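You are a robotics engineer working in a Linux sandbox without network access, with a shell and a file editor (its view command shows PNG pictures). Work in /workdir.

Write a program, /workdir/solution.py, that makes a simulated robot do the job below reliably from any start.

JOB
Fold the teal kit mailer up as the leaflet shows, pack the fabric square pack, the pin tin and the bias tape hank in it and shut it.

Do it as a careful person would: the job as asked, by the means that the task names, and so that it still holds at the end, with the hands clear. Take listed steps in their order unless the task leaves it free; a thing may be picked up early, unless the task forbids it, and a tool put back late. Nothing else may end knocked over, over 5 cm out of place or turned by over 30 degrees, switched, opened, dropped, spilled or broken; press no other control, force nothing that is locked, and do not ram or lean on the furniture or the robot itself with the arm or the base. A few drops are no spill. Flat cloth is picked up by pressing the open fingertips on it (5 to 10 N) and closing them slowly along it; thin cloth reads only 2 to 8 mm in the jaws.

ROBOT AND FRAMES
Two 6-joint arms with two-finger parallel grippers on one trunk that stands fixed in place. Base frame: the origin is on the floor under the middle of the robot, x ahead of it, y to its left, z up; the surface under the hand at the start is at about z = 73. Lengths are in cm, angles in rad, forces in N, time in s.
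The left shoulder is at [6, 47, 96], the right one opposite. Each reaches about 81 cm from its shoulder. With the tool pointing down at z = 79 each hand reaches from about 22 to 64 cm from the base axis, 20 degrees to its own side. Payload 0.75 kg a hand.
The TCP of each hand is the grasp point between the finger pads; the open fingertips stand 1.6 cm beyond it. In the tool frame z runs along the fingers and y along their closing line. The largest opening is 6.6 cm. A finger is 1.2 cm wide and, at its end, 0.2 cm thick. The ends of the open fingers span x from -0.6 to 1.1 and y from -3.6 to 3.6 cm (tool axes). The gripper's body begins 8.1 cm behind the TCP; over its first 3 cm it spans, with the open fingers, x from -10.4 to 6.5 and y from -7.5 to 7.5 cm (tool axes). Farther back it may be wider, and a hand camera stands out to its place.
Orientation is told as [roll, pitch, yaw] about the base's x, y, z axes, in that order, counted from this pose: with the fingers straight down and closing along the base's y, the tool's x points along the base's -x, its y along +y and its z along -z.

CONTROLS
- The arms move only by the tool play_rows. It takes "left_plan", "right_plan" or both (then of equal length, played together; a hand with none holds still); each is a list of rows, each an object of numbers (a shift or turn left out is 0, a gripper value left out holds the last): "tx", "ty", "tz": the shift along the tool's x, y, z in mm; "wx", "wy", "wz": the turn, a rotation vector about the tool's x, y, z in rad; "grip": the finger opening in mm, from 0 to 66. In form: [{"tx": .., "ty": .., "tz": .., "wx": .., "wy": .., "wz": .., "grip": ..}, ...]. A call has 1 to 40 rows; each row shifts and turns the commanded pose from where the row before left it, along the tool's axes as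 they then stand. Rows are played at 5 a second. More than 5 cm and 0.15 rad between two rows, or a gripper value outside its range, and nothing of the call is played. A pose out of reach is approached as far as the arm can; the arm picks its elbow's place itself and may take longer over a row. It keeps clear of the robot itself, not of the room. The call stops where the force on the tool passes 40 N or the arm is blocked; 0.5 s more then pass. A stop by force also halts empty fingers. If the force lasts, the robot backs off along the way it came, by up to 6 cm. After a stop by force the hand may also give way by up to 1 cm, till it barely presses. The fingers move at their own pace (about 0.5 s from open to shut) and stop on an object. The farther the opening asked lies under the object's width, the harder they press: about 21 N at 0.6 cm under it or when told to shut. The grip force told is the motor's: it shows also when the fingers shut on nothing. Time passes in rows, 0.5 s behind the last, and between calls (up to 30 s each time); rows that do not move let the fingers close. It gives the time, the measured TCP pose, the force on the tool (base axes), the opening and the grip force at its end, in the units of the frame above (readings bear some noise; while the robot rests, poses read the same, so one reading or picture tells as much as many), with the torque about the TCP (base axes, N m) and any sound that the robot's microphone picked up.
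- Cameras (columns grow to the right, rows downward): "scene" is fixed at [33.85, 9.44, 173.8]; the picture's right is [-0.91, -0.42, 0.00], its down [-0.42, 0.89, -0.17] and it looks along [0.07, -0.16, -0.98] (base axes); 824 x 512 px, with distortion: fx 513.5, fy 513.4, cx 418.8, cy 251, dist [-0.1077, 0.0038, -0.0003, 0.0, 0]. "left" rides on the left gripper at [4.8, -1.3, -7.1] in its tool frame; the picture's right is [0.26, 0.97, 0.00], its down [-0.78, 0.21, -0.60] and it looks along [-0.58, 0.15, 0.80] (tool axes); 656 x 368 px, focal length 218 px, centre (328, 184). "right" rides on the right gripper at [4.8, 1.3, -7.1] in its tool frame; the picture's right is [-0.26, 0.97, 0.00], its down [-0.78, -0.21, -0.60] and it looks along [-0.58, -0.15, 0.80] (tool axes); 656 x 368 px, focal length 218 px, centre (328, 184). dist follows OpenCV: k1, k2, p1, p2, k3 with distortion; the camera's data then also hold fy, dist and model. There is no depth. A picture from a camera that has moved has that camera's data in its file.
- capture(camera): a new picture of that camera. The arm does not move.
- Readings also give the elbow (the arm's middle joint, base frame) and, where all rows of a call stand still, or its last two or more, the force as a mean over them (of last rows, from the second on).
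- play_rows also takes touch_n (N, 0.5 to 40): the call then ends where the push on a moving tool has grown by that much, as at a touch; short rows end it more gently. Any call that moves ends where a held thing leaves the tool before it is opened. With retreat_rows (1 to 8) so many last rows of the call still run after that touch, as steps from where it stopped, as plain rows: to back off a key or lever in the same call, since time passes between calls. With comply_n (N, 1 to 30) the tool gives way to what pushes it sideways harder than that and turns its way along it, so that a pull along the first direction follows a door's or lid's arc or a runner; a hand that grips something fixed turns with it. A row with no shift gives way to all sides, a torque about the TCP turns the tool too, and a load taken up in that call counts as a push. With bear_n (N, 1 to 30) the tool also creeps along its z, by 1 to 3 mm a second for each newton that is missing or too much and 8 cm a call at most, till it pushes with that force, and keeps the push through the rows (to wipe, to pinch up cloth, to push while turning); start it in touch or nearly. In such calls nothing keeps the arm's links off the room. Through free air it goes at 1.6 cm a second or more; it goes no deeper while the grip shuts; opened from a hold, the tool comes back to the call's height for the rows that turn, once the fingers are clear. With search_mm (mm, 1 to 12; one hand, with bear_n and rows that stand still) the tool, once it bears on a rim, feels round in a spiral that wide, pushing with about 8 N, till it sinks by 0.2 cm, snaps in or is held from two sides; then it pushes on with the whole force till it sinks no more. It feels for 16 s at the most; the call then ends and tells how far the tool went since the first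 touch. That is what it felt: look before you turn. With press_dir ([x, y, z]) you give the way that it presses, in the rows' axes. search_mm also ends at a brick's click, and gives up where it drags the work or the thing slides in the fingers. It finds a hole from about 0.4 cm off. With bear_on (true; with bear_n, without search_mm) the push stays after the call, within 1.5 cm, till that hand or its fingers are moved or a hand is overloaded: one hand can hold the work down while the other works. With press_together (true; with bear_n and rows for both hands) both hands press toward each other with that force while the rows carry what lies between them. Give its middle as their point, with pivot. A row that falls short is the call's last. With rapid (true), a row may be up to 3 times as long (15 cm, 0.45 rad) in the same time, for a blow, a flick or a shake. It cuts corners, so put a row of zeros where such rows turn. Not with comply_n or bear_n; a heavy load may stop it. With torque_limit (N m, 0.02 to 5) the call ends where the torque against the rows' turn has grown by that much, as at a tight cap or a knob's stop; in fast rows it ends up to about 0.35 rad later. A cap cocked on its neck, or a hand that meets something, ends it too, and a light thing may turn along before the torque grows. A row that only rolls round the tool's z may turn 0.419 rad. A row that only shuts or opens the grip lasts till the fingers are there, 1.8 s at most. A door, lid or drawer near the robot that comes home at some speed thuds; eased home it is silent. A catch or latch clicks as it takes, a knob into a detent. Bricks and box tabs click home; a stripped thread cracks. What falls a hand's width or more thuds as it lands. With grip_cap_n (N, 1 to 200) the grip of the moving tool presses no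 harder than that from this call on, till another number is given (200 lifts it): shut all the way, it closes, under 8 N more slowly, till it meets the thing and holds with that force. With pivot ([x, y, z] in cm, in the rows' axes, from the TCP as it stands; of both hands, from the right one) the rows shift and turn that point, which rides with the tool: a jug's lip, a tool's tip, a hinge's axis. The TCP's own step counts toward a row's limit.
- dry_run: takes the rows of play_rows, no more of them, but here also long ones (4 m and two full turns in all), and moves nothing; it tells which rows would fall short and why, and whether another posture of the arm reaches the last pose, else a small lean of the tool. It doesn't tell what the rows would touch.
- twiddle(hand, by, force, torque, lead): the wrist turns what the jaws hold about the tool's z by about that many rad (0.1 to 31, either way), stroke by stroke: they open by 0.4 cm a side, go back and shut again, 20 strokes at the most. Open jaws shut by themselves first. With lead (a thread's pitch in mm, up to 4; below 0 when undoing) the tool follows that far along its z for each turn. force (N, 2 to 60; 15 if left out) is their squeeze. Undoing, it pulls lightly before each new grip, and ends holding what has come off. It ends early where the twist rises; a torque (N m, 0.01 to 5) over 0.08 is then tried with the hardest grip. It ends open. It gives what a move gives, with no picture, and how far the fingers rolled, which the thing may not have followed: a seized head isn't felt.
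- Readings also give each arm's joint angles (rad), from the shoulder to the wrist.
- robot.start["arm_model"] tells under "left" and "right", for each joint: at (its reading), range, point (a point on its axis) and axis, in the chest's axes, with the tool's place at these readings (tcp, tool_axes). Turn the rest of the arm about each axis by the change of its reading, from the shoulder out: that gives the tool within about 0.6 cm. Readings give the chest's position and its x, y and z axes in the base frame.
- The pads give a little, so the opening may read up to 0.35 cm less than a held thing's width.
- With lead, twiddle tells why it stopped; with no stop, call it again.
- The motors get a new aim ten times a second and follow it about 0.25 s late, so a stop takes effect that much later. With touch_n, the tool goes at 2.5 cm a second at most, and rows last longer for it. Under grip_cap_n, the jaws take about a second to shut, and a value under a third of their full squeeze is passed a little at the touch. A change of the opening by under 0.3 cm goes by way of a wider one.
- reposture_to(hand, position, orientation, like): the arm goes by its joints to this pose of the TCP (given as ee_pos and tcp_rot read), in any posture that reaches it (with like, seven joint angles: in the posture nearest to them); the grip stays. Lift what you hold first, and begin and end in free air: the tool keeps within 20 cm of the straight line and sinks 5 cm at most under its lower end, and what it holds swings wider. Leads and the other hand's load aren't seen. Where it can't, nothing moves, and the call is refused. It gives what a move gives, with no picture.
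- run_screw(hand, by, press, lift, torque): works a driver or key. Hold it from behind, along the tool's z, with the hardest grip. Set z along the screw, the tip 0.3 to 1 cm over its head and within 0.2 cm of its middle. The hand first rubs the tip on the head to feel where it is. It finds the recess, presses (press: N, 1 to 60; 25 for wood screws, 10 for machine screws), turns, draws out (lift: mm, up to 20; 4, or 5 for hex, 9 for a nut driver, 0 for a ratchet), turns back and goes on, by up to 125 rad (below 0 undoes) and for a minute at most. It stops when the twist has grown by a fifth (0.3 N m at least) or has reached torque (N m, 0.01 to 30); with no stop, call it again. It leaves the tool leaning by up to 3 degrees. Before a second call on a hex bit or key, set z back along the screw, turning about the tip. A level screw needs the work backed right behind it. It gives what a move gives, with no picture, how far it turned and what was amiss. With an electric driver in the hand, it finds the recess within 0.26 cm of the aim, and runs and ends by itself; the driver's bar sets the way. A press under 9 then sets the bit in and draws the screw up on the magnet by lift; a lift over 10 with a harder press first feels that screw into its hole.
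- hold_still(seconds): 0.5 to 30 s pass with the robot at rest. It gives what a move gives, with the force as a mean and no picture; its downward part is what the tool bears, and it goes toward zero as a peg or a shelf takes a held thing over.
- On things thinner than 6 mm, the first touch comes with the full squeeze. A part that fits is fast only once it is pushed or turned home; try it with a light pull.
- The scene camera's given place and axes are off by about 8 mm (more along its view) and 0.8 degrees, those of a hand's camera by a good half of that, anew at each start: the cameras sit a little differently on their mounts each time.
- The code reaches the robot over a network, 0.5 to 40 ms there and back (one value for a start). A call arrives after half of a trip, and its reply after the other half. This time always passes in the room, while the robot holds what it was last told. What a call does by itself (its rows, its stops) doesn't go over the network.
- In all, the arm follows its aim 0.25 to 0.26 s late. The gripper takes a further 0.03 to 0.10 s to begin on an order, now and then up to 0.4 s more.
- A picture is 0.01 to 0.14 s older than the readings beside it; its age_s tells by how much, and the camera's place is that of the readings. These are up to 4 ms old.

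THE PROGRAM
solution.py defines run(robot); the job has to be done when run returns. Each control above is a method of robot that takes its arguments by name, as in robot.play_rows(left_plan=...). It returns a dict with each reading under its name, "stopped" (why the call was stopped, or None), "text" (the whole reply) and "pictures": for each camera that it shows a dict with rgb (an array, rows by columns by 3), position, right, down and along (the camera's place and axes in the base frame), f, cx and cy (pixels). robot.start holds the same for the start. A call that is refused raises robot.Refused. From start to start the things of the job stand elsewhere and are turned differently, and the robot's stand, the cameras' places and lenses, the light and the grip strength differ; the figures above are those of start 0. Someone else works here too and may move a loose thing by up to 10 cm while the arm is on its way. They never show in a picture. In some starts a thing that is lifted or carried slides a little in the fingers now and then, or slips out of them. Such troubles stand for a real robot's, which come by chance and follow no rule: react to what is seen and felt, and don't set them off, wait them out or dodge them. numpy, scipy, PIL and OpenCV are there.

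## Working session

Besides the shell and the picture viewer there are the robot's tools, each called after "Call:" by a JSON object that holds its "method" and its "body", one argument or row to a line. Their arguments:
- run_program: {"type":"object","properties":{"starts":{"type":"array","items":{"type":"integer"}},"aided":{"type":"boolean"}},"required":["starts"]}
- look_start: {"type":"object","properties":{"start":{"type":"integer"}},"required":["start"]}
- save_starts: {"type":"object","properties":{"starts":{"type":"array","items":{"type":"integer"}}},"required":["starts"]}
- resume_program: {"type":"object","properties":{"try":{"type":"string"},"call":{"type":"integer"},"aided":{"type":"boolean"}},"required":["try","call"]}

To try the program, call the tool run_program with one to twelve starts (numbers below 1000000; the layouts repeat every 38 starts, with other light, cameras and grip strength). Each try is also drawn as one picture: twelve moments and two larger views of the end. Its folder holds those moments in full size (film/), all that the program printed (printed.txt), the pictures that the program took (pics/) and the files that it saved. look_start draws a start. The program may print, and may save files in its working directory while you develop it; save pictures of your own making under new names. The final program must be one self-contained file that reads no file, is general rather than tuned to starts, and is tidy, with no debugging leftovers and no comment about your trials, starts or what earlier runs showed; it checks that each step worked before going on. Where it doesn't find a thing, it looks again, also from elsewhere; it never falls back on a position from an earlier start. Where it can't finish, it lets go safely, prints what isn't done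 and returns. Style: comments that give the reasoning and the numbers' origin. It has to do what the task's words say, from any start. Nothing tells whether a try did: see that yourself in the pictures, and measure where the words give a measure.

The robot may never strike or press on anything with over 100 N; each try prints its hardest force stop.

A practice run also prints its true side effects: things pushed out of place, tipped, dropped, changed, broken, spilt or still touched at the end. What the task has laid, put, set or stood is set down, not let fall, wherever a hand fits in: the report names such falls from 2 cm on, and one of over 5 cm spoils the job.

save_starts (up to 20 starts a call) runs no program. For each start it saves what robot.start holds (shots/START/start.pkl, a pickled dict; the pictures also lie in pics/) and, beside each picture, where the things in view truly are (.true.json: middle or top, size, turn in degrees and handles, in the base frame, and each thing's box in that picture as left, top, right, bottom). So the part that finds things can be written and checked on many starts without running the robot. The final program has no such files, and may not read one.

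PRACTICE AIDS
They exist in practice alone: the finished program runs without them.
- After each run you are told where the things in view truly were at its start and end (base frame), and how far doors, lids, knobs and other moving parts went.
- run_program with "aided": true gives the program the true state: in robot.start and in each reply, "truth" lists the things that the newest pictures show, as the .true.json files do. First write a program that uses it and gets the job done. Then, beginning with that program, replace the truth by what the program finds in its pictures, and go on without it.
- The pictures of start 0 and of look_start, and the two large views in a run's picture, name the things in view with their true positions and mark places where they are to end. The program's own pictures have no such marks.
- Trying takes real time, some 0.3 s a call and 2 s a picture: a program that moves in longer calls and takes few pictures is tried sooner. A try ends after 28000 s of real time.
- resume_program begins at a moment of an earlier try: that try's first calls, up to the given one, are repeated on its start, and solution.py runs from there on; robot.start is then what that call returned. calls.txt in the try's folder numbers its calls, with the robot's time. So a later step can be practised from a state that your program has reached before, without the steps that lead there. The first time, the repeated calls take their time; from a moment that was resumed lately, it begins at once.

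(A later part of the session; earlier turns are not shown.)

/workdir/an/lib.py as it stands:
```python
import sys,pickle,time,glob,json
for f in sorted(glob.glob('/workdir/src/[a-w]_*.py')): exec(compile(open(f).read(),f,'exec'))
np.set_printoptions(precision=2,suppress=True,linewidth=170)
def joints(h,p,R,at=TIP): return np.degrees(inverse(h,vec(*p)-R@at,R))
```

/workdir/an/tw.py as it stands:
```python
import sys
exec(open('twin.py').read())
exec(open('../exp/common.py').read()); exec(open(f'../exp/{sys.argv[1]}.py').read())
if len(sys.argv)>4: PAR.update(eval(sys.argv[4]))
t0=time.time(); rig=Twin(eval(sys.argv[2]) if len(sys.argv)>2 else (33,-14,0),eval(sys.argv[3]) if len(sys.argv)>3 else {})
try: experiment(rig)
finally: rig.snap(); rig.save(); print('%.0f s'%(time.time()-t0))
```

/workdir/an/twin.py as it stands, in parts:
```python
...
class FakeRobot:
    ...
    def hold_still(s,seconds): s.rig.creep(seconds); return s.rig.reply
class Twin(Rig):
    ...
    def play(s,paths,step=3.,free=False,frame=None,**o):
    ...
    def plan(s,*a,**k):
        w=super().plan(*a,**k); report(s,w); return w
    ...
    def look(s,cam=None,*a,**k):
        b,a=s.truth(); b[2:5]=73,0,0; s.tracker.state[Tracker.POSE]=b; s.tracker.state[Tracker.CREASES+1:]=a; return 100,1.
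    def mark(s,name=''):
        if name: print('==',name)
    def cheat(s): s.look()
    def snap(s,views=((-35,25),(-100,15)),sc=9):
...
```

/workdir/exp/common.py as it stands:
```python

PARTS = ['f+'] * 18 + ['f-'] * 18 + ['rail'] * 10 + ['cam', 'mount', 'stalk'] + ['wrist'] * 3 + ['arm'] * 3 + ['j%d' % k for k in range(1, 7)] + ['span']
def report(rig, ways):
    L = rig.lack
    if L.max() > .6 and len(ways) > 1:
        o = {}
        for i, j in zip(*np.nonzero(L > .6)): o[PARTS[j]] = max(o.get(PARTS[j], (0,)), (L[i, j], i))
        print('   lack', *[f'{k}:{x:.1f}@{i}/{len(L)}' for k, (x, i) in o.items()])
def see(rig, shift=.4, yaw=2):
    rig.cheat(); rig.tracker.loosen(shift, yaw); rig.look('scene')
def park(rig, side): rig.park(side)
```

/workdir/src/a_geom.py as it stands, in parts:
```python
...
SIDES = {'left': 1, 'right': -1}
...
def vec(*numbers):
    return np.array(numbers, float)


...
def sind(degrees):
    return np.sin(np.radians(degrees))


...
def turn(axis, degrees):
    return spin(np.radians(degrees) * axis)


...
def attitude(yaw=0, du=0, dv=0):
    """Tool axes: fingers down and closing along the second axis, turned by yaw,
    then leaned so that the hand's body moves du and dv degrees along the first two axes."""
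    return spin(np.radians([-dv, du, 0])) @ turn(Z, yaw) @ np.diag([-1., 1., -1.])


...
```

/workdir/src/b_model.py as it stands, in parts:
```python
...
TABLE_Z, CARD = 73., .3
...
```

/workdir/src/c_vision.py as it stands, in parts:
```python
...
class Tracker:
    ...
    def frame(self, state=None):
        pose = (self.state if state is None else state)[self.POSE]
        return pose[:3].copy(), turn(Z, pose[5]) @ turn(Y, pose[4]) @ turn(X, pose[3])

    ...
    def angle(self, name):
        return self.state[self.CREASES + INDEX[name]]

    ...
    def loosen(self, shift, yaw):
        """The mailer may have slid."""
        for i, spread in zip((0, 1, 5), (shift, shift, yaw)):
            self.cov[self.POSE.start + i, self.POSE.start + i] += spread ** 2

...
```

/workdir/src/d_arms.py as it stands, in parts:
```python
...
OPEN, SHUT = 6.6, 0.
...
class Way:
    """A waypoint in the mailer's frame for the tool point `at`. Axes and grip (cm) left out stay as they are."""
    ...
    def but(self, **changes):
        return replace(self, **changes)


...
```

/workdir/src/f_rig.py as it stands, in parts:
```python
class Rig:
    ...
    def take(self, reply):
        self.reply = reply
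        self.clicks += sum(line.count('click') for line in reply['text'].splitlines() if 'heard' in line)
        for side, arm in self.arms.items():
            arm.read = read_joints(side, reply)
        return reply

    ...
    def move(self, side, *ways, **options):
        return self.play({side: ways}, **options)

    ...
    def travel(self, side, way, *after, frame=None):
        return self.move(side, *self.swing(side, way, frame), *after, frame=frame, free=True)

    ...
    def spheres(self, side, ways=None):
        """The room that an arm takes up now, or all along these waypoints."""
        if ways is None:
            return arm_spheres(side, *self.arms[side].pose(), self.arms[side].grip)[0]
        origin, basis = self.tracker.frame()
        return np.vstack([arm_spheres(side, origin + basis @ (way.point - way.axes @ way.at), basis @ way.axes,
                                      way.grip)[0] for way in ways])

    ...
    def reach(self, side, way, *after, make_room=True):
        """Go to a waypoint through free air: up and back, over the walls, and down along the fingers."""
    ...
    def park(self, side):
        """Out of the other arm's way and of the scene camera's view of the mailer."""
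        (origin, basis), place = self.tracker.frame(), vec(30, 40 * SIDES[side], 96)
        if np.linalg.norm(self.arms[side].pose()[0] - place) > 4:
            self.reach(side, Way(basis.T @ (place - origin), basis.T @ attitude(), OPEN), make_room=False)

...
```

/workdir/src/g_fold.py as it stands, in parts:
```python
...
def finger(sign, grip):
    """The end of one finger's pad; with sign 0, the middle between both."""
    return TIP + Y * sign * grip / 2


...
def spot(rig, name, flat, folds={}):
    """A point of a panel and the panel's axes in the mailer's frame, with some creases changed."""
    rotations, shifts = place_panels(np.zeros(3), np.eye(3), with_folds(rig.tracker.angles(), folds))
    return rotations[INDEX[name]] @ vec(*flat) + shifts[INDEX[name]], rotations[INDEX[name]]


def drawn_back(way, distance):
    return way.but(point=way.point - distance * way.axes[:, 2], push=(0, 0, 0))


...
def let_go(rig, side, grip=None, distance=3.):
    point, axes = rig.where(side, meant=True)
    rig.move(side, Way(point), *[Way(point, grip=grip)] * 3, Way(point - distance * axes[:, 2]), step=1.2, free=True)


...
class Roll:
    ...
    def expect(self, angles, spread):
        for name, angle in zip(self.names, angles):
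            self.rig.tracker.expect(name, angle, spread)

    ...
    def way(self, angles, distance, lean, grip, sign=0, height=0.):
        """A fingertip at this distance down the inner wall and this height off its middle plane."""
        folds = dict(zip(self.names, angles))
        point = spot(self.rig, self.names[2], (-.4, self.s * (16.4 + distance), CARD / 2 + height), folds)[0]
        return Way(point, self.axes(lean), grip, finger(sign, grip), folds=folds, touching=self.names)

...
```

```bash
cd /workdir; cat an/twin.py; ls runs | tail -5; ls runs/075_start12 runs/075_start12/film; ls tmp | head -50
```

```text
"""rough physics twin: floating compliant hands + creased card. Units: m inside, cm outside."""
from lib import *
import mujoco, itertools
from scipy.spatial import ConvexHull
def boxv(x,y,z): return np.array(list(itertools.product(x,y,z)),float)
def finger_hull(s): return np.array([(x,s*y,z) for z,xs,t in ((1.48,(-.1,.9),.18),(-5,(-2.4,3.),2.8),(-7.3,(-2.2,2.6),2.9)) for x in xs for y in (0,t)])
def hand_parts(s): return {'rail':boxv((-2.7,3.1),(-7.5,7.5),(-10.5,-7.3)),'cam':boxv((3,6.3),(-s*.2,-s*2.3),(-9.4,-7.1)),'mount':boxv((-11,-6),(-2.6,2.6),(-14,-9.6)),'stalk':boxv((-6,-2),(-1.7,1.7),(-13.7,-11)),'motor':boxv((-3,3),(-3,3),(-23,-10.5))}
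def fmt(v): return ' '.join(f'{k:.5f}' for k in np.ravel(v))
PAR=dict(m=.7,k=13,mu_pad=.65,mu_table=.27,mu_card=.35,rho=.05,ear=1.2)
def solid(p):
    c=p.corners.copy(); kids=[q for q in PANELS if q.parent==p.name]
    for i,v in enumerate(p.corners):
        if p.on_crease(v): c[i]+=p.outward*.05
        for q in kids:
            if abs((v-q.hinge)@q.outward)<.01: c[i]-=q.outward*.05
    if 'ear' in p.name: c=np.vstack([c,[(np.sign(c[0,0])*11.65,np.sign(c[0,1])*12,CARD/2)]])
    return np.vstack([c+Z*.14,c-Z*.14])
def build(pose):
    A_=[];G={}
    def mesh(n,v,extra): A_.append(f'<mesh name="{n}" vertex="{fmt(v/100)}"/>'); G[n]=v; return f'<geom name="{n}" type="mesh" mesh="{n}" {extra}/>'
    def body(p,org):
        n=p.name; o=p.hinge if p.parent else vec(0,0,0); area=ConvexHull(p.corners[:,:2]).volume
        s=f'<body name="{n}" pos="{fmt((o-org)/100)}">' if p.parent else f'<body name="{n}" pos="{fmt(vec(pose[0],pose[1],73)/100)}" euler="0 0 {pose[2]}"><freejoint/>'
        if p.parent:
            on=[c@p.axis for c in p.corners if p.on_crease(c)]; k=PAR['k']/100
            s+=f'<joint name="{n}" axis="{fmt(p.axis)}" range="-30 185" stiffness="{k}" damping="{k*.01}" armature="{2e-5}" solreflimit=".004 1" solimplimit=".99 .999 .001"/>'
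        s+=mesh(n,solid(p)-o,f'mass="{area*PAR["rho"]/1000+.001}" friction="{PAR["mu_card"]}"')
        return s+''.join(body(q,o) for q in PANELS if q.parent==n)+'</body>'
    W=body(PANELS[0],vec(0,0,0))
    for h,s in SIDES.items():
        W+=f'<body name="{h}" pos="0 {s} 2" gravcomp="1"><freejoint name="{h}"/><inertial pos="0 0 0" mass="1" diaginertia=".01 .01 .01"/>'
        for n,v in hand_parts(s).items(): W+=mesh(h+':'+n,v,'friction=".5" priority="2"')
        for f in (1,-1): W+=f'<body gravcomp="1"><inertial pos="0 0 0" mass=".1" diaginertia="1e-4 1e-4 1e-4"/><joint name="{h}{f}" type="slide" axis="0 {f} 0" range="0 .034" damping="100"/>'+mesh(f'{h}:finger{f}',finger_hull(f),f'friction="{PAR["mu_pad"]}" priority="2"')+'</body>'
        W+='</body>'
    ex=''.join(f'<exclude body1="{h} outer" body2="{h} inner"/>' for h in SIDES)
    xml=f'''<mujoco><option timestep=".001" cone="elliptic" impratio="10" integrator="implicitfast" noslip_iterations="2"/><default><geom solref=".003 1" solimp=".98 .999 .0005"/></default><asset>{''.join(A_)}</asset><worldbody>
    <geom name="table" type="plane" size="2 2 .1" pos="0 0 .7301" friction="{PAR['mu_table']}" priority="1"/>{mesh('plate',boxv((0,18),(-60,60),(79,83)),'').replace('type="mesh" mesh="plate"','type="box" size=".09 .6 .02" pos=".09 0 .81"')}{W}</worldbody><contact>{ex}</contact>
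    <equality>{''.join(f'<joint joint1="{h}1" joint2="{h}-1" solref=".003 1" solimp=".99 .999 .001"/>' for h in SIDES)}</equality></mujoco>'''
    return mujoco.MjModel.from_xml_string(xml),G
def abbr(n): return ''.join(w[0] for w in n.split()).upper()
class FakeRobot:
    def __init__(s,rig): s.rig=rig
    def hold_still(s,seconds): s.rig.creep(seconds); return s.rig.reply
class Twin(Rig):
    verbose=True
    def __init__(s,pose,angles={}):
        s.m,s.G=build(pose); s.d=mujoco.MjData(s.m); s.tracker=Tracker(); s.blocks=[PLATE]; s.robot=FakeRobot(s); s.shots=[]; s.n=0; s.last={}; s.worst={}; s.latched=set(); s.clicks=0; s.cap=dict(left=21,right=21)
        s.J=[s.m.joint(p.name).qposadr[0] for p in PANELS[1:]]; s.reply={'text':'','stopped':None}
        for h,k in SIDES.items():
            q=inverse(h,vec(30,35*k,96),attitude()); s.reply[h+'_joint angles']=np.insert(q*([-1,1,1,-1,1,-1] if k>0 else 1),2,0)
        s.arms={h:Arm(h,s.reply,s.tracker) for h in SIDES}; s.tgt={h:(*a.pose(),OPEN,np.zeros(3)) for h,a in s.arms.items()}
        for h,a in s.arms.items():
            p,R=a.pose(); s.d.joint(h).qpos[:]=[*p/100,*Rotation.from_matrix(R).as_quat(scalar_first=True)]
            for f in (1,-1): s.d.joint(f'{h}{f}').qpos[0]=.033
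        for n,a in angles.items(): s.m.qpos_spring[s.J[INDEX[n]-1]]=s.d.qpos[s.J[INDEX[n]-1]]=np.radians(a)
        s.peak=np.array([angles.get(p.name,0)/.6+16.5 for p in PANELS[1:]]); s.JI=[s.m.joint(p.name).id for p in PANELS[1:]]; s.M=PAR['m']/100*np.array([np.ptp([c@p.axis for c in p.corners if p.on_crease(c)]) for p in PANELS[1:]])
        s.M=s.M*[PAR.get('ear',1) if 'ear' in p.name else 1.15 if 'top' in p.name else .9 if 'inner' in p.name else 1 for p in PANELS[1:]]; [s.latch(h) for h in SIDES if angles.get(h+' inner',0)>95]; s.touch=set(); s.step(s.tgt,.3); s.look('scene')
    def creep(s,sec):
        s.step(s.tgt,.5); q=s.d.qpos[s.J]; el=q-s.m.qpos_spring[s.J]; s.m.qpos_spring[s.J]+=np.where(el>.3,el*.16*(1-np.exp(-sec/6)),0)
    def latch(s,side):
        s.latched.add(side)
        for n,a in (('outer',90),('top',80),('inner',100)):
            j=s.m.joint(f'{side} {n}'); j.range[:]=np.radians([a-.5,a+.5])
    def step(s,new,T):
        n=int(T/.002); old=s.tgt; m,d=s.m,s.d; tw={h:rotvec_of(old[h][1].T@new[h][1]) for h in SIDES}
        for i in range(1,n+1):
            a=i/n
            for h in SIDES:
                b=d.body(h); R=b.xmat.reshape(3,3); j=d.joint(h); p=old[h][0]+a*(new[h][0]-old[h][0]); Rt=old[h][1]@spin(a*tw[h]); E=Rt@R.T
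                push=old[h][3]+a*(new[h][3]-old[h][3]); F=1000*(p/100-j.qpos[:3])-70*j.qvel[:3]+push
                b.xfrc_applied[:]=[*F,*(20*vec(E[2,1]-E[1,2],E[0,2]-E[2,0],E[1,0]-E[0,1])-1.2*R@j.qvel[3:]+np.cross(R@TIP/100,push))]
                for f in (1,-1): k=d.joint(f'{h}{f}'); k.qfrc_applied[0]=np.clip(7000*(new[h][2]/200-k.qpos[0]-.003*(new[h][2]<.01)),-s.cap[h],21)*(.35 if abs(k.qvel[0])>.07 else 1)
            mujoco.mj_step(m,d,2)
            if i%5==0:
                s.peak=np.maximum(s.peak,np.degrees(d.qpos[s.J])); rest=.6*(s.peak-16.5); m.qpos_spring[s.J]=np.radians(rest); m.jnt_stiffness[s.JI]=s.M*np.interp(s.peak,(16.5,40),(1,.78))/np.radians(s.peak-rest)
        for c in d.contact:
            n1,n2=sorted((m.geom(c.geom1).name,m.geom(c.geom2).name),key=lambda x:':' not in x)
            if ':' in n1 and not(n1[:5]==n2[:5] and ':' in n2): s.touch.add(f"{n1[0]}.{n1.split(':')[1].replace('finger','f').rstrip('-1')}>{abbr(n2) if n2 in INDEX else n2}")
            elif 'plate' in (n1,n2): s.touch.add('CARD>plate')
        s.tgt=new
    def play(s,paths,step=3.,free=False,frame=None,**o):
        frame=frame or s.tracker.frame(); st={h:s.arms[h].expand(w,frame,step) for h,w in paths.items()}; s.touch=set(); W={}; s.cap.update({h:min(21,o['grip_cap_n']) for h in paths} if 'grip_cap_n' in o else {})
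        for k in range(max(map(len,st.values()))):
            new=dict(s.tgt)
            for h,t in st.items():
                new[h]=t[min(k,len(t)-1)]; a=s.arms[h]; a.row(*new[h]); q=a.goal; p,R=new[h][:2]
                pts=np.vstack([*hand_parts(SIDES[h]).values(),[TIP]])@R.T+p; pl=np.hypot(np.maximum(pts[:,0]-18,0),np.maximum(pts[:,2]-83,0)).min()
                w=W.setdefault(h,[9,99,99]); mg=np.minimum(q-JOINT_LOW,JOINT_HIGH-q)
                if mg.min()<w[0]: w[0]=mg.min(); s.worst[h]=mg.argmin()
                w[1]=min(w[1],np.degrees(q[4])); w[2]=min(w[2],pl)
            s.step(new,.15)
        s.step(s.tgt,.15); s.n+=1; note=''
        for h in SIDES:
            o,t,i=(s.truth()[1][INDEX[f'{h} {n}']-1] for n in ('outer','top','inner'))
            if h not in s.latched and o>87 and t>78 and t+i>177: s.latch(h); s.clicks+=2; note+=' CLICK'
        for h,a in s.arms.items():
            b=s.d.body(h); a.read=inverse(h,b.xpos*100,b.xmat.reshape(3,3),a.goal); s.reply[h+'_grip_width']=s.d.joint(h+'1').qpos[0]*200; s.reply[h+'_ft_force']=-b.xfrc_applied[:3]
        for h,w in W.items():
            if w[0]<.03: note+=f' {h[0]}:LIMIT j{s.worst[h]} {np.degrees(w[0]):.0f}'
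            if w[1]<12: note+=f' {h[0]}:PITCH {w[1]:.0f}'
            if w[2]<2.5: note+=f' {h[0]}:PLATE {w[2]:.1f}'
        if s.verbose or note:
            f=lambda v,n=1:','.join(f'{k:.{n}f}' for k in v)
            print(s.n,*[f"{h[0]} {f(s.where(h,w[-1].at)[0])} F {f(s.tracker.frame()[1].T@s.reply[h+'_ft_force'],0)}" for h,w in paths.items()],s.tr(),*sorted(s.touch),note)
        return True
    def plan(s,*a,**k):
        w=super().plan(*a,**k); report(s,w); return w
    def truth(s):
        b=s.d.body('base'); return np.r_[b.xpos*100,Rotation.from_matrix(b.xmat.reshape(3,3)).as_euler('xyz',degrees=True)],np.degrees(s.d.qpos[s.J])
    def tr(s):
        b,a=s.truth(); o=''
        for p,x in zip(PANELS[1:],a):
            if abs(x-s.last.get(p.name,0))>2.5: o+=f'{abbr(p.name)}={x:.0f} '; s.last[p.name]=x
        if np.abs((b-s.last.get(0,0))*[1,1,1,.15,.15,.15]).max()>.2: o+=f'|{b[0]:.1f} {b[1]:.1f} {b[2]-73:.1f} y{b[5]:.0f} t{np.hypot(b[3],b[4]):.0f}| '; s.last[0]=b
        return o
    def look(s,cam=None,*a,**k):
        b,a=s.truth(); b[2:5]=73,0,0; s.tracker.state[Tracker.POSE]=b; s.tracker.state[Tracker.CREASES+1:]=a; return 100,1.
    def mark(s,name=''):
        if name: print('==',name)
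    def cheat(s): s.look()
    def snap(s,views=((-35,25),(-100,15)),sc=9):
        ims=[]; c=s.truth()[0][:3]+vec(0,0,7)
        for az,el in views:
            e=vec(cosd(az)*cosd(el),sind(az)*cosd(el),sind(el)); r=unit(np.cross(Z,e)); up=np.cross(e,r); H,Wd=300,400; im=np.full((H,Wd,3),235,np.uint8); zb=np.full((H,Wd),-1e9); yy,xx=np.indices((H,Wd))
            for n,v in s.G.items():
                if n=='plate': continue
                b=s.d.body(s.m.geom(n).bodyid[0]); P=v@b.xmat.reshape(3,3).T+b.xpos*100-c; Q=np.stack([Wd/2+P@r*sc,H/2-P@up*sc,P@e*sc],1); hull=ConvexHull(Q)
                col=vec(170,170,40) if n in INDEX else vec(90,90,200) if n[0]=='r' else vec(200,120,90)
                for t,eq in zip(hull.simplices,hull.equations):
                    if eq[2]<.01: continue
                    mk=np.zeros((H,Wd),np.uint8); cv2.fillConvexPoly(mk,Q[t,:2].round().astype(np.int32),1); i=np.nonzero(mk); z=np.clip(-(eq[0]*xx[i]+eq[1]*yy[i]+eq[3])/eq[2],Q[t,2].min(),Q[t,2].max()); ok=z>zb[i]; i=(i[0][ok],i[1][ok]); zb[i]=z[ok]; im[i]=col*(.6+.4*(eq[:3]@vec(.45,-.7,.55)))
            cv2.putText(im,str(s.n),(3,14),0,.5,(0,0,0)); ims.append(im)
        s.shots+=ims
    def save(s,cols=4):
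        L=s.shots+[s.shots[0]*0]*(-len(s.shots)%cols); cv2.imwrite('/workdir/tmp/a.png',np.vstack([np.hstack(L[i:i+cols]) for i in range(0,len(L),cols)]))
CHECKPOINT=True
def truth_angle(rig,name): return rig.truth()[1][INDEX[name]-1]
071_start12
072_start12
073_start12
074_start12
075_start12
runs/075_start12:
calls.txt
film
film.png
marks.pkl
pics
printed.txt
solution.py
views.pkl

runs/075_start12/film:
00_776s.png
01_776s.png
02_776s.png
03_776s.png
04_810s.png
05_810s.png
06_851s.png
07_851s.png
08_872s.png
09_872s.png
10_872s.png
11_872s.png
a.png
b.png
last.sh
ls.py
m0.png
m18.png
m27.png
m36.png
m9.png
mont.py
mosaic.png
o.4.txt
o.55.txt
o.9.txt
rect.py
top.py
top0.png
top1.png
zoom.py
```

View /workdir/start0/pics/000_scene.png

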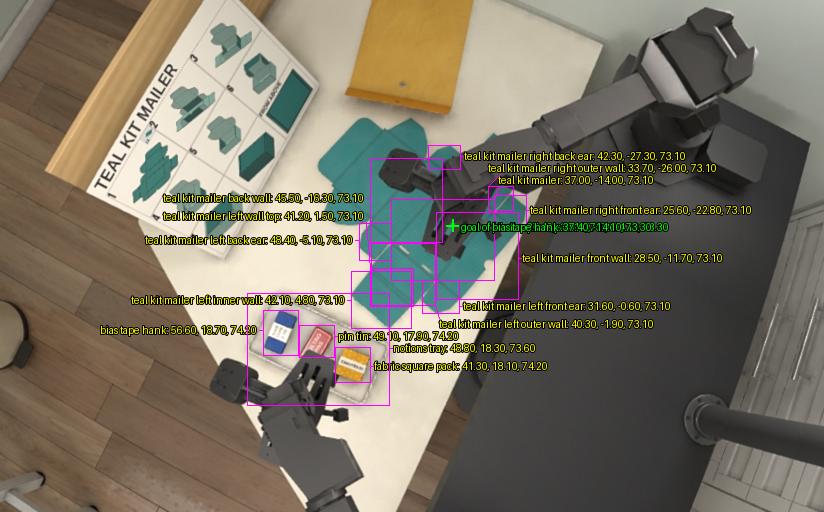

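```bash
cd /workdir; cat > exp/e32.py <<'EOF'
def steps(rig, side, ways, n):
    for k in range(0, len(ways), n): rig.move(side, *ways[k:k + n], step=1.2)
def both(rig, make, rows, n=1, **k):
    for i in range(0, len(rows), n): rig.play({h: [make(h, *r) for r in rows[i:i + n]] for h in SIDES}, step=1.2, **k)
def over_wing(rig, side, wing, lid, grip=SHUT, back=0., shift=0., lean=None):
    s = SIDES[side]; lean = np.interp(wing, (50, 95), (0, 10)) if lean is None else lean
    folds = {'lid': lid, f'{side} wing': wing}
    gap = max(grip, CARD + 2 * sind(lean))
    point, axes = spot(rig, f'{side} wing', (19, s * 11.6, -max(grip - 1, 0) / 2), folds)
    local = turn(Y, lean) @ turn(Z, s * 20) @ np.array([[0, 0, -1.], [s, 0, 0], [0, -s, 0]])
    return drawn_back(Way(point + shift * vec(1, .8, 0), axes @ local, grip, finger(s, gap), folds=folds, touching=(f'{side} wing',)), back)
def on_roll(rig, side):
    s = SIDES[side]; axes = attitude(0, 0, 38 * s)
    return Way((0, s * 8.95, 6.75), axes, SHUT)
def beside_tuck(rig, lid, tuck, grip=SHUT, out=0., back=None):
    folds = {'lid': lid, 'tuck': tuck, **({'back': back} if back else {})}
    point, axes = spot(rig, 'tuck', (26.4, -6.65 - out, CARD / 2), folds)
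    return Way(point, axes @ turn(Z, -12) @ np.array([[1., 0, 0], [0, 0, 1], [0, -1, 0]]), grip, folds=folds, touching=('tuck',))
def experiment(rig):
    R, L = 'right', 'left'; rig.cheat(); T = rig.tracker
    if not hasattr(rig, 'snap'): T.expect('back', 87.5, 1); T.expect('lid', -1.5, 1); rig.snap = lambda: 0
    f = partial(over_wing, rig); lid = T.angle('lid')
    for h in SIDES:
        rig.plan(h, [f(h, w, l) for w, l in ((0, 0), (30, 0), (60, 0), (96, 0))]); rig.reach(h, f(h, T.angle(f'{h} wing'), lid, 4, 6), make_room=False)
    both(rig, f, [(3, lid, 4), (3, lid, 2), (3, lid), (3, lid)], 4)
    both(rig, f, [(w, lid) for w in (15, 30, 45, 60, 72, 84, 94)], 7)
    both(rig, f, [(94, lid, SHUT, 0, 7)]); T.state[T.POSE.start:T.POSE.start + 2] += 7 * (T.frame()[1] @ vec(1, .8, 0))[:2]; rig.mark('wings')
    both(rig, f, [(94, l) for l in (10, 20, 30, 38)] + [(92, 45)], 1); rig.snap()
    T.expect('lid', 44, 3); T.expect('left wing', 90, 1); T.expect('right wing', 89, 1)
    def leave(h, lean):
        w = f(h, 90, 45, 1.2, 3.3, lean=lean); return [w, w.but(point=w.point + vec(0, 7 * SIDES[h], 0))]
    rig.play({R: [f(R, 91, 45, 1.2)] * 2 + leave(R, 10), L: [f(L, 91, 45, lean=8), f(L, 91, 45, lean=5), f(L, 91, 45, lean=2), f(L, 91, 45, lean=0)]}, step=1.2); rig.mark('right free')
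    g = partial(beside_tuck, rig); lid = T.angle('lid')
    rig.plan(R, [g(lid, 0), g(80, 0), g(48, 100), g(66, 100)], rig.spheres(L)); rig.travel(R, g(lid, 0, 3, 7), g(lid, 0, 3, 3)); T.loosen(.3, 1.5); rig.look(R); lid, t = T.angle('lid'), T.angle('tuck')
    rig.move(R, g(lid, t, 3, 2), free=True); rig.move(R, g(lid, t, 3), g(lid, t, 1.5), g(lid, t), g(lid, t), step=1.2); rig.mark('pinched'); rig.snap()
    rig.move(L, *[f(L, 90, 45, 1.2, lean=0)] * 3, *leave(L, 0), step=1.2); way = on_roll(rig, L); rig.plan(L, [way, way], rig.spheres(R))
    rig.travel(L, way.but(point=way.point + vec(0, 8, 5), grip=3), drawn_back(way, 2.5).but(grip=3)); rig.look(L); way = on_roll(rig, L); rig.move(L, drawn_back(way, 1), drawn_back(way, 1), free=True); rig.move(L, way, way.but(push=-12 * Z), step=.5); rig.mark('held')
    steps(rig, R, [g(l, 0) for l in (54, 63, 72, 80)], 2); rig.take(rig.robot.hold_still(seconds=10))
    steps(rig, R, [g(*r) for r in ((70, 10), (60, 25), (52, 40), (50, 55), (50, 70), (50, 85))], 2); rig.snap()
    steps(rig, R, [g(l, t, back=85) for l, t in ((53, 95), (55, 102), (60, 102), (64, 102), (68, 101))], 1); rig.snap(); rig.mark('in')
    rig.move(R, *[g(68, 98, .9, back=85)] * 3, g(68, 98, .9, 3, 85), g(68, 98, 2, 6, 85), step=1.2, free=True); T.expect('lid', 66, 4); T.expect('tuck', 95, 4); rig.look(R); rig.cheat(); rig.mark('entered'); rig.snap()
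    lid = T.angle('lid')
    top = lambda l, gap=0, press=0: Way(spot(rig, 'lid', (21.3, -2, -gap - .2), {'lid': l})[0], attitude(0, 0, -30), SHUT, push=-press * Z)
    w = top(lid, 3); rig.travel(R, w.but(point=w.point + vec(0, -11, 1)), w); steps(rig, R, [top(lid), top(75), top(80), top(85), top(90), top(90, 0, 6), top(90, 0, 12)], 1); rig.look(R)
    rig.take(rig.robot.hold_still(seconds=10)); rig.move(R, top(90, 6), free=True); let_go(rig, L); T.expect('lid', 88, 5); T.expect('tuck', 88, 3); rig.park(R); rig.park(L); see(rig); rig.take(rig.robot.hold_still(seconds=30)); see(rig)
EOF
cd an; python tw.py e32 "(33,-13,0)" "{$(cat box.txt)}" 2>&1 | cut -c1-200
```

```text
1 l 8.1,13.7,19.1 F -0,-0,-0 F=86 B=88 LFE=90 LBE=90 LO=89 LT=79 LI=100 RFE=90 RBE=90 RO=89 RT=79 RI=100 |33.2 -13.0 -0.0 y-1 t0|  
2 r 8.1,-13.7,19.1 F -0,0,-0  
3 l 6.1,11.6,13.5 F -0,-0,0 r 6.1,-11.6,13.5 F -0,0,0 LW=3 RW=3 |32.9 -13.1 -0.0 y-0 t0|  l.f>LW r.f>RW 
4 l 2.8,7.9,13.6 F -0,-2,0 r 2.8,-7.9,13.7 F 0,2,1 LW=98 RW=96 |32.6 -12.9 0.0 y-1 t0|  l.f>LW r.f>RW 
5 l 9.8,13.5,13.6 F 0,-2,-0 r 9.8,-2.4,13.6 F 0,2,0 |39.8 -7.3 0.0 y-1 t0|  l.f>LW r.f>RW 
== wings
6 l 1.6,7.9,12.9 F -0,-2,-0 r 1.6,-7.9,13.0 F 0,2,0 B=92 L=6 |40.4 -7.3 0.0 y-1 t0|  l.f>LW r.f>RW 
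7 l 0.5,7.9,12.1 F -0,-2,-0 r 0.6,-7.9,12.2 F 0,2,1 L=16  l.f>LW r.f>RW 
8 l -0.4,7.9,11.1 F -0,-2,-0 r -0.3,-7.9,11.2 F 0,2,1 L=26  l.f>LW r.f>RW 
9 l -1.0,7.9,10.2 F -0,-2,-0 r -0.9,-7.9,10.3 F 0,2,1 L=34  l.f>LW r.f>RW 
10 l -1.4,8.1,9.3 F -0,-2,-0 r -1.3,-8.1,9.4 F 0,2,1 L=41  l.f>LW r.f>RW 
11 r -4.3,-16.0,10.8 F -0,-0,0 l -1.3,8.3,9.4 F 0,-0,1 LW=90 RW=88 |40.6 -7.5 0.1 y0 t0|  l.f>LW r.f>RW  r:LIMIT j5 -1
== right free
12 r -3.7,-9.7,17.2 F -0,0,0 |41.1 -7.4 0.0 y0 t0|  l.f>LW r.motor>T r.rail>T  r:LIMIT j4 -12
13 r -4.5,-8.7,16.9 F 0,0,-0  l.f>LW 
14 r -4.5,-6.7,16.9 F 0,-0,-0  l.f>LW r.f>T 
== pinched
15 l -5.0,15.4,10.1 F -0,0,0  l.f>LW r.f>T 
16 l -0.0,10.5,8.7 F 0,-0,-0 L=44 |41.5 -8.0 0.3 y-2 t2|  l.rail>T r.f>T 
17 l -0.0,9.6,7.5 F 0,-0,-0 |41.1 -7.6 0.2 y-1 t1|  r.f>T 
18 l -0.1,9.0,6.8 F -1,0,13 L=41 |40.9 -7.6 0.1 y-1 t1|  l.f>LT l.f>LW r.f>T 
== held
19 r -7.6,-6.7,12.8 F -1,0,1 L=61  l.f>LT r.f>T 
20 r -8.8,-6.6,8.7 F 0,0,1 L=79  l.f>LT l.f>LW r.f>T 
21 r -7.6,-6.6,11.8 F 0,0,-1 L=61 T=24 |41.1 -7.6 -0.0 y-1 t0|  l.f>LT r.f>T 
22 r -6.4,-6.6,12.3 F -0,0,-1 L=52 T=53  l.f>LT r.f>T 
23 r -5.5,-6.6,10.8 F 0,1,-1 T=81 |41.5 -7.7 -0.0 y-2 t0|  l.f>LT r.f>T 
24 r -4.1,-6.6,11.2 F -0,1,-0 B=86 L=55 T=91  l.f>LT r.f>T 
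25 r -3.9,-6.6,10.6 F -1,0,-0 L=60 T=95 |41.9 -7.8 0.2 y-0 t1|  l.f>LT l.f>LW r.f>RW r.f>T 
26 r -4.2,-6.6,9.7 F -1,0,-0 L=63  l.f>LT r.f>RW r.f>T 
27 r -4.3,-6.7,9.2 F -0,-1,1 B=92 L=60 |42.1 -7.6 -0.0 y1 t0|  l.f>LT l.f>LW r.f>RW r.f>T 
28 r -4.4,-6.7,9.2 F 2,-1,9  l.f>LT r.f>RW r.f>T 
== in
29 r -4.7,-12.6,8.3 F -0,-0,-0 L=45 T=49 |43.0 -7.6 -0.0 y8 t0|  l.f>LT l.f>LW r.f>T 
== entered
30 r 1.0,-2.1,15.3 F 0,0,-0 B=87 L=38 |41.5 -7.6 -0.0 y-1 t0|  l.f>LT l.f>LW 
31 r -1.0,-2.0,13.1 F -0,0,-0 B=90  l.f>LT l.f>LW 
32 r -3.4,-2.0,9.1 F 0,-0,0 L=66 |40.2 -7.4 -0.0 y-10 t0|  l.f>LT r.f>L 
33 r -3.7,-2.0,8.4 F 0,0,1 L=72 |39.9 -7.4 -0.0 y-12 t0|  l.f>LT 
34 r -3.8,-2.0,7.6 F -0,0,1 L=80  l.f>LT r.f>L 
35 r -3.8,-2.0,6.9 F 0,0,2 F=90 L=87 |40.2 -7.4 -0.0 y-11 t0|  l.f>LT r.f>L 
36 r -3.8,-2.0,6.8 F -0,0,8 T=46  l.f>LT r.f>L 
37 r -3.8,-2.0,6.7 F 0,0,13 T=43 |40.4 -7.4 -0.0 y-10 t0|  l.f>LT r.f>L 
38 r -4.0,-2.0,12.5 F -0,0,0 F=85 L=66 T=49 |40.2 -7.4 -0.0 y-10 t0|  l.f>LT 
39 l -0.2,10.4,9.1 F -0,0,0 L=61  l.f>LT 
40 r -4.7,-33.9,23.0 F 0,0,-0  
41 l -18.3,45.0,23.0 F -0,-0,-0 |40.0 -7.5 -0.0 y-11 t0|  
45 s
```

View /workdir/tmp/a.png

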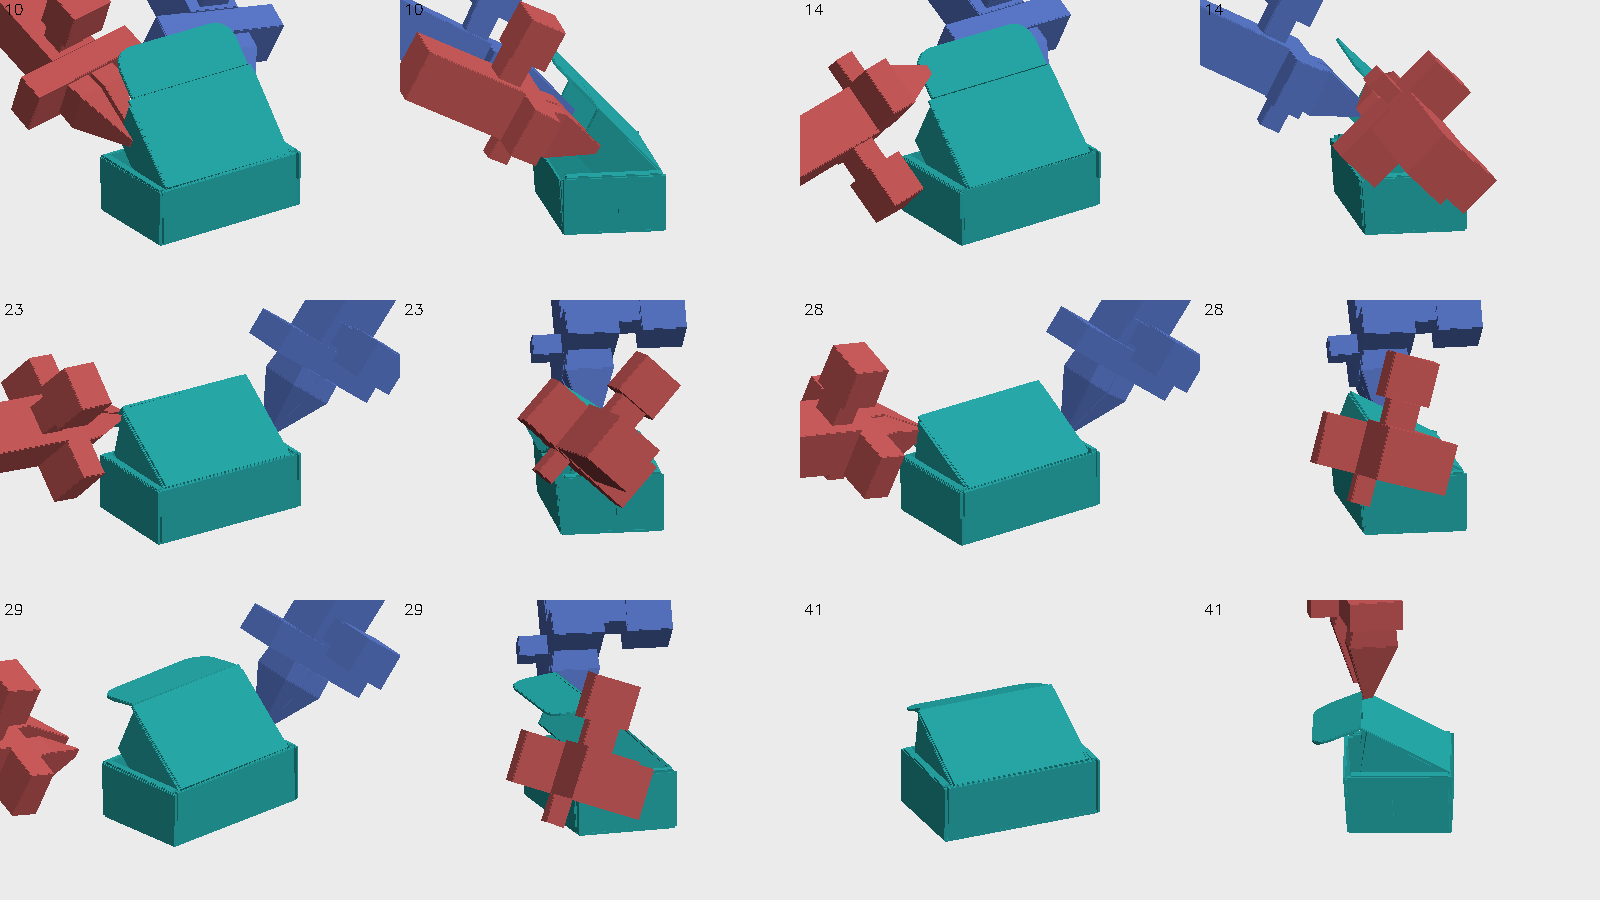

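```bash
cd /workdir/an; cat lib.py; cat > q.py <<'EOF'
exec(open('twin.py').read()); exec(open('../exp/common.py').read()); exec(open('../exp/e32.py').read())
A=eval('{'+open('box.txt').read()+'}')
for pose in ((33,-13,0),(40,-7,0),(40,-13,0),(44,-13,0)):
    rig=Twin(pose,A); print(pose)
    def J(n,h,w): print('  ',n,h,np.degrees(rig.joints(h,w)).round().astype(int), 'wrist',(rig.tracker.frame()[0]+w.point-w.axes@w.at-20*w.axes[:,2]).round())
    for h in SIDES:
        for w,l in ((0,0),(94,0),(92,45)): J(f'wing {w} {l}',h,over_wing(rig,h,w,l))
    for fl in (0,180):
        for l,t in ((45,0),(80,0),(48,95)):
            w=beside_tuck(rig,l,t); J(f'tuck {fl} {l} {t}','right',w.but(axes=w.axes@turn(Z,fl)))
    for yaw in (-90,0,90,180):
        for du,dv in ((-25,0),(-25,-30),(-45,-30)): J(f'tip {yaw} {du} {dv}','right',Way((-6,0,9),attitude(yaw,du,dv)))
    for yaw in (-90,90): J(f'roll {yaw}','left',Way((0,8.6,7),attitude(yaw,0,52)))
EOF
python q.py
```

```text
import sys,pickle,time,glob,json
for f in sorted(glob.glob('/workdir/src/[a-w]_*.py')): exec(compile(open(f).read(),f,'exec'))
np.set_printoptions(precision=2,suppress=True,linewidth=170)
def joints(h,p,R,at=TIP): return np.degrees(inverse(h,vec(*p)-R@at,R))
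(33, -13, 0)
   wing 0 0 left [-51  42  62 -16  62  45] wrist [ 40.   6. 107.]
   wing 94 0 left [-65  44  58  15  63 -75] wrist [ 29.  -2. 107.]
   wing 92 45 left [ -82   48   81   78   61 -132] wrist [13. -2. 92.]
   wing 0 0 right [ 24  13 112  25  51 -80] wrist [ 40. -32. 107.]
   wing 94 0 right [ 45   6 121 -13  35  60] wrist [ 29. -24. 107.]
   wing 92 45 right [  74   22  144 -108   58  175] wrist [ 13. -24.  92.]
   tuck 0 45 0 right [ 14  37 134  97  98 -35] wrist [ 32. -41.  87.]
   tuck 0 80 0 right [ 15  48 135  93  93 -82] wrist [ 30. -41.  82.]
   tuck 0 48 95 right [  14   33  137   95   80 -130] wrist [ 32. -41.  88.]
   tuck 180 45 0 right [ 14  36 136  97  98 145] wrist [ 32. -41.  87.]
   tuck 180 80 0 right [ 15  48 137  93  93  97] wrist [ 29. -41.  82.]
   tuck 180 48 95 right [ 14  34 137  95  80  48] wrist [ 31. -41.  88.]
   tip -90 -25 0 right [  70   17  118  -37   42 -172] wrist [ 18. -13. 101.]
   tip -90 -25 -30 right [  62   10  139 -138   11  -72] wrist [ 18. -24.  98.]
   tip -90 -45 -30 right [  75   18  143 -126   41  -76] wrist [ 13. -23.  94.]
   tip 0 -25 0 right [ 70  18 117 -36  42  97] wrist [ 18. -13. 102.]
   tip 0 -25 -30 right [  62   10  138 -135   10 -166] wrist [ 19. -23.  99.]
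   tip 0 -45 -30 right [  74   17  142 -125   40 -167] wrist [ 13. -23.  95.]
   tip 90 -25 0 right [ 71  18 116 -36  43   7] wrist [ 18. -13. 101.]
   tip 90 -25 -30 right [  63   10  138 -130   10  101] wrist [ 18. -23.  99.]
   tip 90 -45 -30 right [  75   18  141 -123   40  102] wrist [ 12. -22.  95.]
   tip 180 -25 0 right [ 71  18 118 -37  42 -82] wrist [ 18. -13. 101.]
   tip 180 -25 -30 right [  63   11  139 -134   11   15] wrist [ 18. -23.  99.]
   tip 180 -45 -30 right [  76   18  142 -124   41   14] wrist [ 12. -23.  94.]
   roll -90 left [-52  39  98 -94  29 120] wrist [33. 12. 94.]
   roll 90 left [-52  40  99 -96  29 -57] wrist [33. 13. 93.]
(40, -7, 0)
   wing 0 0 left [-41  44  60 -18  66  55] wrist [ 47.  12. 107.]
   wing 94 0 left [-55  40  65  12  58 -66] wrist [ 36.   4. 107.]
   wing 92 45 left [ -72   42   94   89   53 -139] wrist [20.  4. 92.]
   wing 0 0 right [ 28  28  88  22  59 -73] wrist [ 47. -26. 107.]
   wing 94 0 right [ 44  21  99 -11  42  57] wrist [ 36. -18. 107.]
   wing 92 45 right [  65   29  127 -110   52  163] wrist [ 20. -18.  92.]
   tuck 0 45 0 right [ 20  42 116 105  94 -22] wrist [ 39. -35.  87.]
   tuck 0 80 0 right [ 22  50 118 101  90 -66] wrist [ 37. -35.  82.]
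   tuck 0 48 95 right [  21   38  118   98   76 -117] wrist [ 39. -35.  88.]
   tuck 180 45 0 right [ 20  40 118 105  94 158] wrist [ 39. -35.  87.]
   tuck 180 80 0 right [ 22  49 120 101  90 113] wrist [ 36. -35.  82.]
   tuck 180 48 95 right [ 21  39 119  99  77  62] wrist [ 38. -35.  88.]
   tip -90 -25 0 right [ 64  29  97 -32  47 175] wrist [ 25.  -7. 101.]
   tip -90 -25 -30 right [  56   21  120  -91    4 -123] wrist [ 25. -18.  98.]
   tip -90 -45 -30 right [  66   25  125 -126   32  -86] wrist [ 20. -17.  94.]
   tip 0 -25 0 right [ 64  30  96 -31  47  84] wrist [ 25.  -7. 102.]
   tip 0 -25 -30 right [ 56  21 119 -76   4 131] wrist [ 26. -17.  99.]
   tip 0 -45 -30 right [  65   25  125 -125   31 -177] wrist [ 20. -17.  95.]
   tip 90 -25 0 right [ 65  30  95 -31  48  -5] wrist [ 25.  -7. 101.]
   tip 90 -25 -30 right [ 57  21 119 -75   5  41] wrist [ 25. -17.  99.]
   tip 90 -45 -30 right [  66   25  124 -123   32   92] wrist [ 19. -16.  95.]
   tip 180 -25 0 right [ 65  30  97 -32  47 -94] wrist [ 25.  -7. 101.]
   tip 180 -25 -30 right [ 57  21 120 -88   5 -36] wrist [ 25. -17.  99.]
   tip 180 -45 -30 right [  66   26  125 -125   32    4] wrist [ 19. -17.  94.]
   roll -90 left [-40  40  96 -84  37 119] wrist [40. 18. 94.]
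   roll 90 left [-40  40  97 -86  37 -59] wrist [40. 19. 93.]
(40, -13, 0)
   wing 0 0 left [-45  56  35 -16  76  47] wrist [ 47.   6. 107.]
   wing 94 0 left [-58  55  38  12  71 -67] wrist [ 36.  -2. 107.]
   wing 92 45 left [ -74   51   76   81   55 -128] wrist [20. -2. 92.]
   wing 0 0 right [ 21  23  95  23  58 -81] wrist [ 47. -32. 107.]
   wing 94 0 right [ 37  14 109  -8  37  49] wrist [ 36. -24. 107.]
   wing 92 45 right [  59   24  138 -121   53  172] wrist [ 20. -24.  92.]
   tuck 0 45 0 right [ 11  41 120  95  97 -24] wrist [ 39. -41.  87.]
   tuck 0 80 0 right [ 12  49 122  91  92 -69] wrist [ 37. -41.  82.]
   tuck 0 48 95 right [  11   37  122   90   80 -119] wrist [ 39. -41.  88.]
   tuck 180 45 0 right [ 11  39 121  95  97 156] wrist [ 39. -41.  87.]
   tuck 180 80 0 right [ 12  49 124  90  92 110] wrist [ 36. -41.  82.]
   tuck 180 48 95 right [ 11  38 123  90  80  59] wrist [ 38. -41.  88.]
   tip -90 -25 0 right [ 61  21 111 -35  40 176] wrist [ 25. -13. 101.]
   tip -90 -25 -30 right [  50   15  131 -180    5  -40] wrist [ 25. -24.  98.]
   tip -90 -45 -30 right [  60   20  137 -140   35  -74] wrist [ 20. -23.  94.]
   tip 0 -25 0 right [ 60  22 110 -34  41  85] wrist [ 25. -13. 102.]
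   tip 0 -25 -30 right [  50   15  130  179    4 -129] wrist [ 26. -23.  99.]
   tip 0 -45 -30 right [  60   20  136 -139   34 -166] wrist [ 20. -23.  95.]
   tip 90 -25 0 right [ 61  22 109 -34  41  -4] wrist [ 25. -13. 101.]
   tip 90 -25 -30 right [  51   15  130 -171    4  132] wrist [ 25. -23.  99.]
   tip 90 -45 -30 right [  61   20  136 -138   34  104] wrist [ 19. -22.  95.]
   tip 180 -25 0 right [ 61  22 111 -35  40 -93] wrist [ 25. -13. 101.]
   tip 180 -25 -30 right [  51   15  131 -172    5   43] wrist [ 25. -23.  99.]
   tip 180 -45 -30 right [  62   21  137 -139   35   15] wrist [ 19. -23.  94.]
   roll -90 left [-46  46  84 -79  34 107] wrist [40. 12. 94.]
   roll 90 left [-45  46  85 -80  34 -70] wrist [40. 13. 93.]
(44, -13, 0)
   wing 0 0 left [-43  68  12 -16  87  46] wrist [ 51.   6. 107.]
   wing 94 0 left [-55  68  12  11  83 -61] wrist [ 40.  -2. 107.]
   wing 92 45 left [ -70   53   72   81   52 -124] wrist [24. -2. 92.]
   wing 0 0 right [ 19  30  84  22  63 -80] wrist [ 51. -32. 107.]
   wing 94 0 right [ 34  20 101  -6  40  44] wrist [ 40. -24. 107.]
   wing 92 45 right [  52   26  133 -126   50  171] wrist [ 24. -24.  92.]
   tuck 0 45 0 right [ 10  44 111  95  97 -18] wrist [ 43. -41.  87.]
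   tuck 0 80 0 right [ 11  51 113  90  93 -62] wrist [ 41. -41.  82.]
   tuck 0 48 95 right [  10   40  113   88   81 -113] wrist [ 43. -41.  88.]
   tuck 180 45 0 right [ 10  42 112  95  97 162] wrist [ 43. -41.  87.]
   tuck 180 80 0 right [ 10  50 115  89  93 117] wrist [ 40. -41.  82.]
   tuck 180 48 95 right [ 10  41 114  88  81  66] wrist [ 42. -41.  88.]
   tip -90 -25 0 right [ 56  24 106 -33  40 170] wrist [ 29. -13. 101.]
   tip -90 -25 -30 right [ 45  18 125 125   4  11] wrist [ 29. -24.  98.]
   tip -90 -45 -30 right [  54   22  132 -147   31  -73] wrist [ 24. -23.  94.]
   tip 0 -25 0 right [ 56  25 104 -32  41  79] wrist [ 29. -13. 102.]
   tip 0 -25 -30 right [ 45  18 124 111   4 -65] wrist [ 30. -23.  99.]
   tip 0 -45 -30 right [  54   22  132 -146   30 -164] wrist [ 24. -23.  95.]
   tip 90 -25 0 right [ 56  25 104 -33  41 -10] wrist [ 29. -13. 101.]
   tip 90 -25 -30 right [  46   18  124  115    3 -158] wrist [ 29. -23.  99.]
   tip 90 -45 -30 right [  55   22  131 -145   30  105] wrist [ 23. -22.  95.]
   tip 180 -25 0 right [  56   25  106  -33   40 -100] wrist [ 29. -13. 101.]
   tip 180 -25 -30 right [ 46  18 125 131   4  96] wrist [ 29. -23.  99.]
   tip 180 -45 -30 right [  55   23  132 -146   31   16] wrist [ 23. -23.  94.]
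   roll -90 left [-42  50  75 -71  38 100] wrist [44. 12. 94.]
   roll 90 left [-42  50  76 -72  38 -78] wrist [44. 13. 93.]
```

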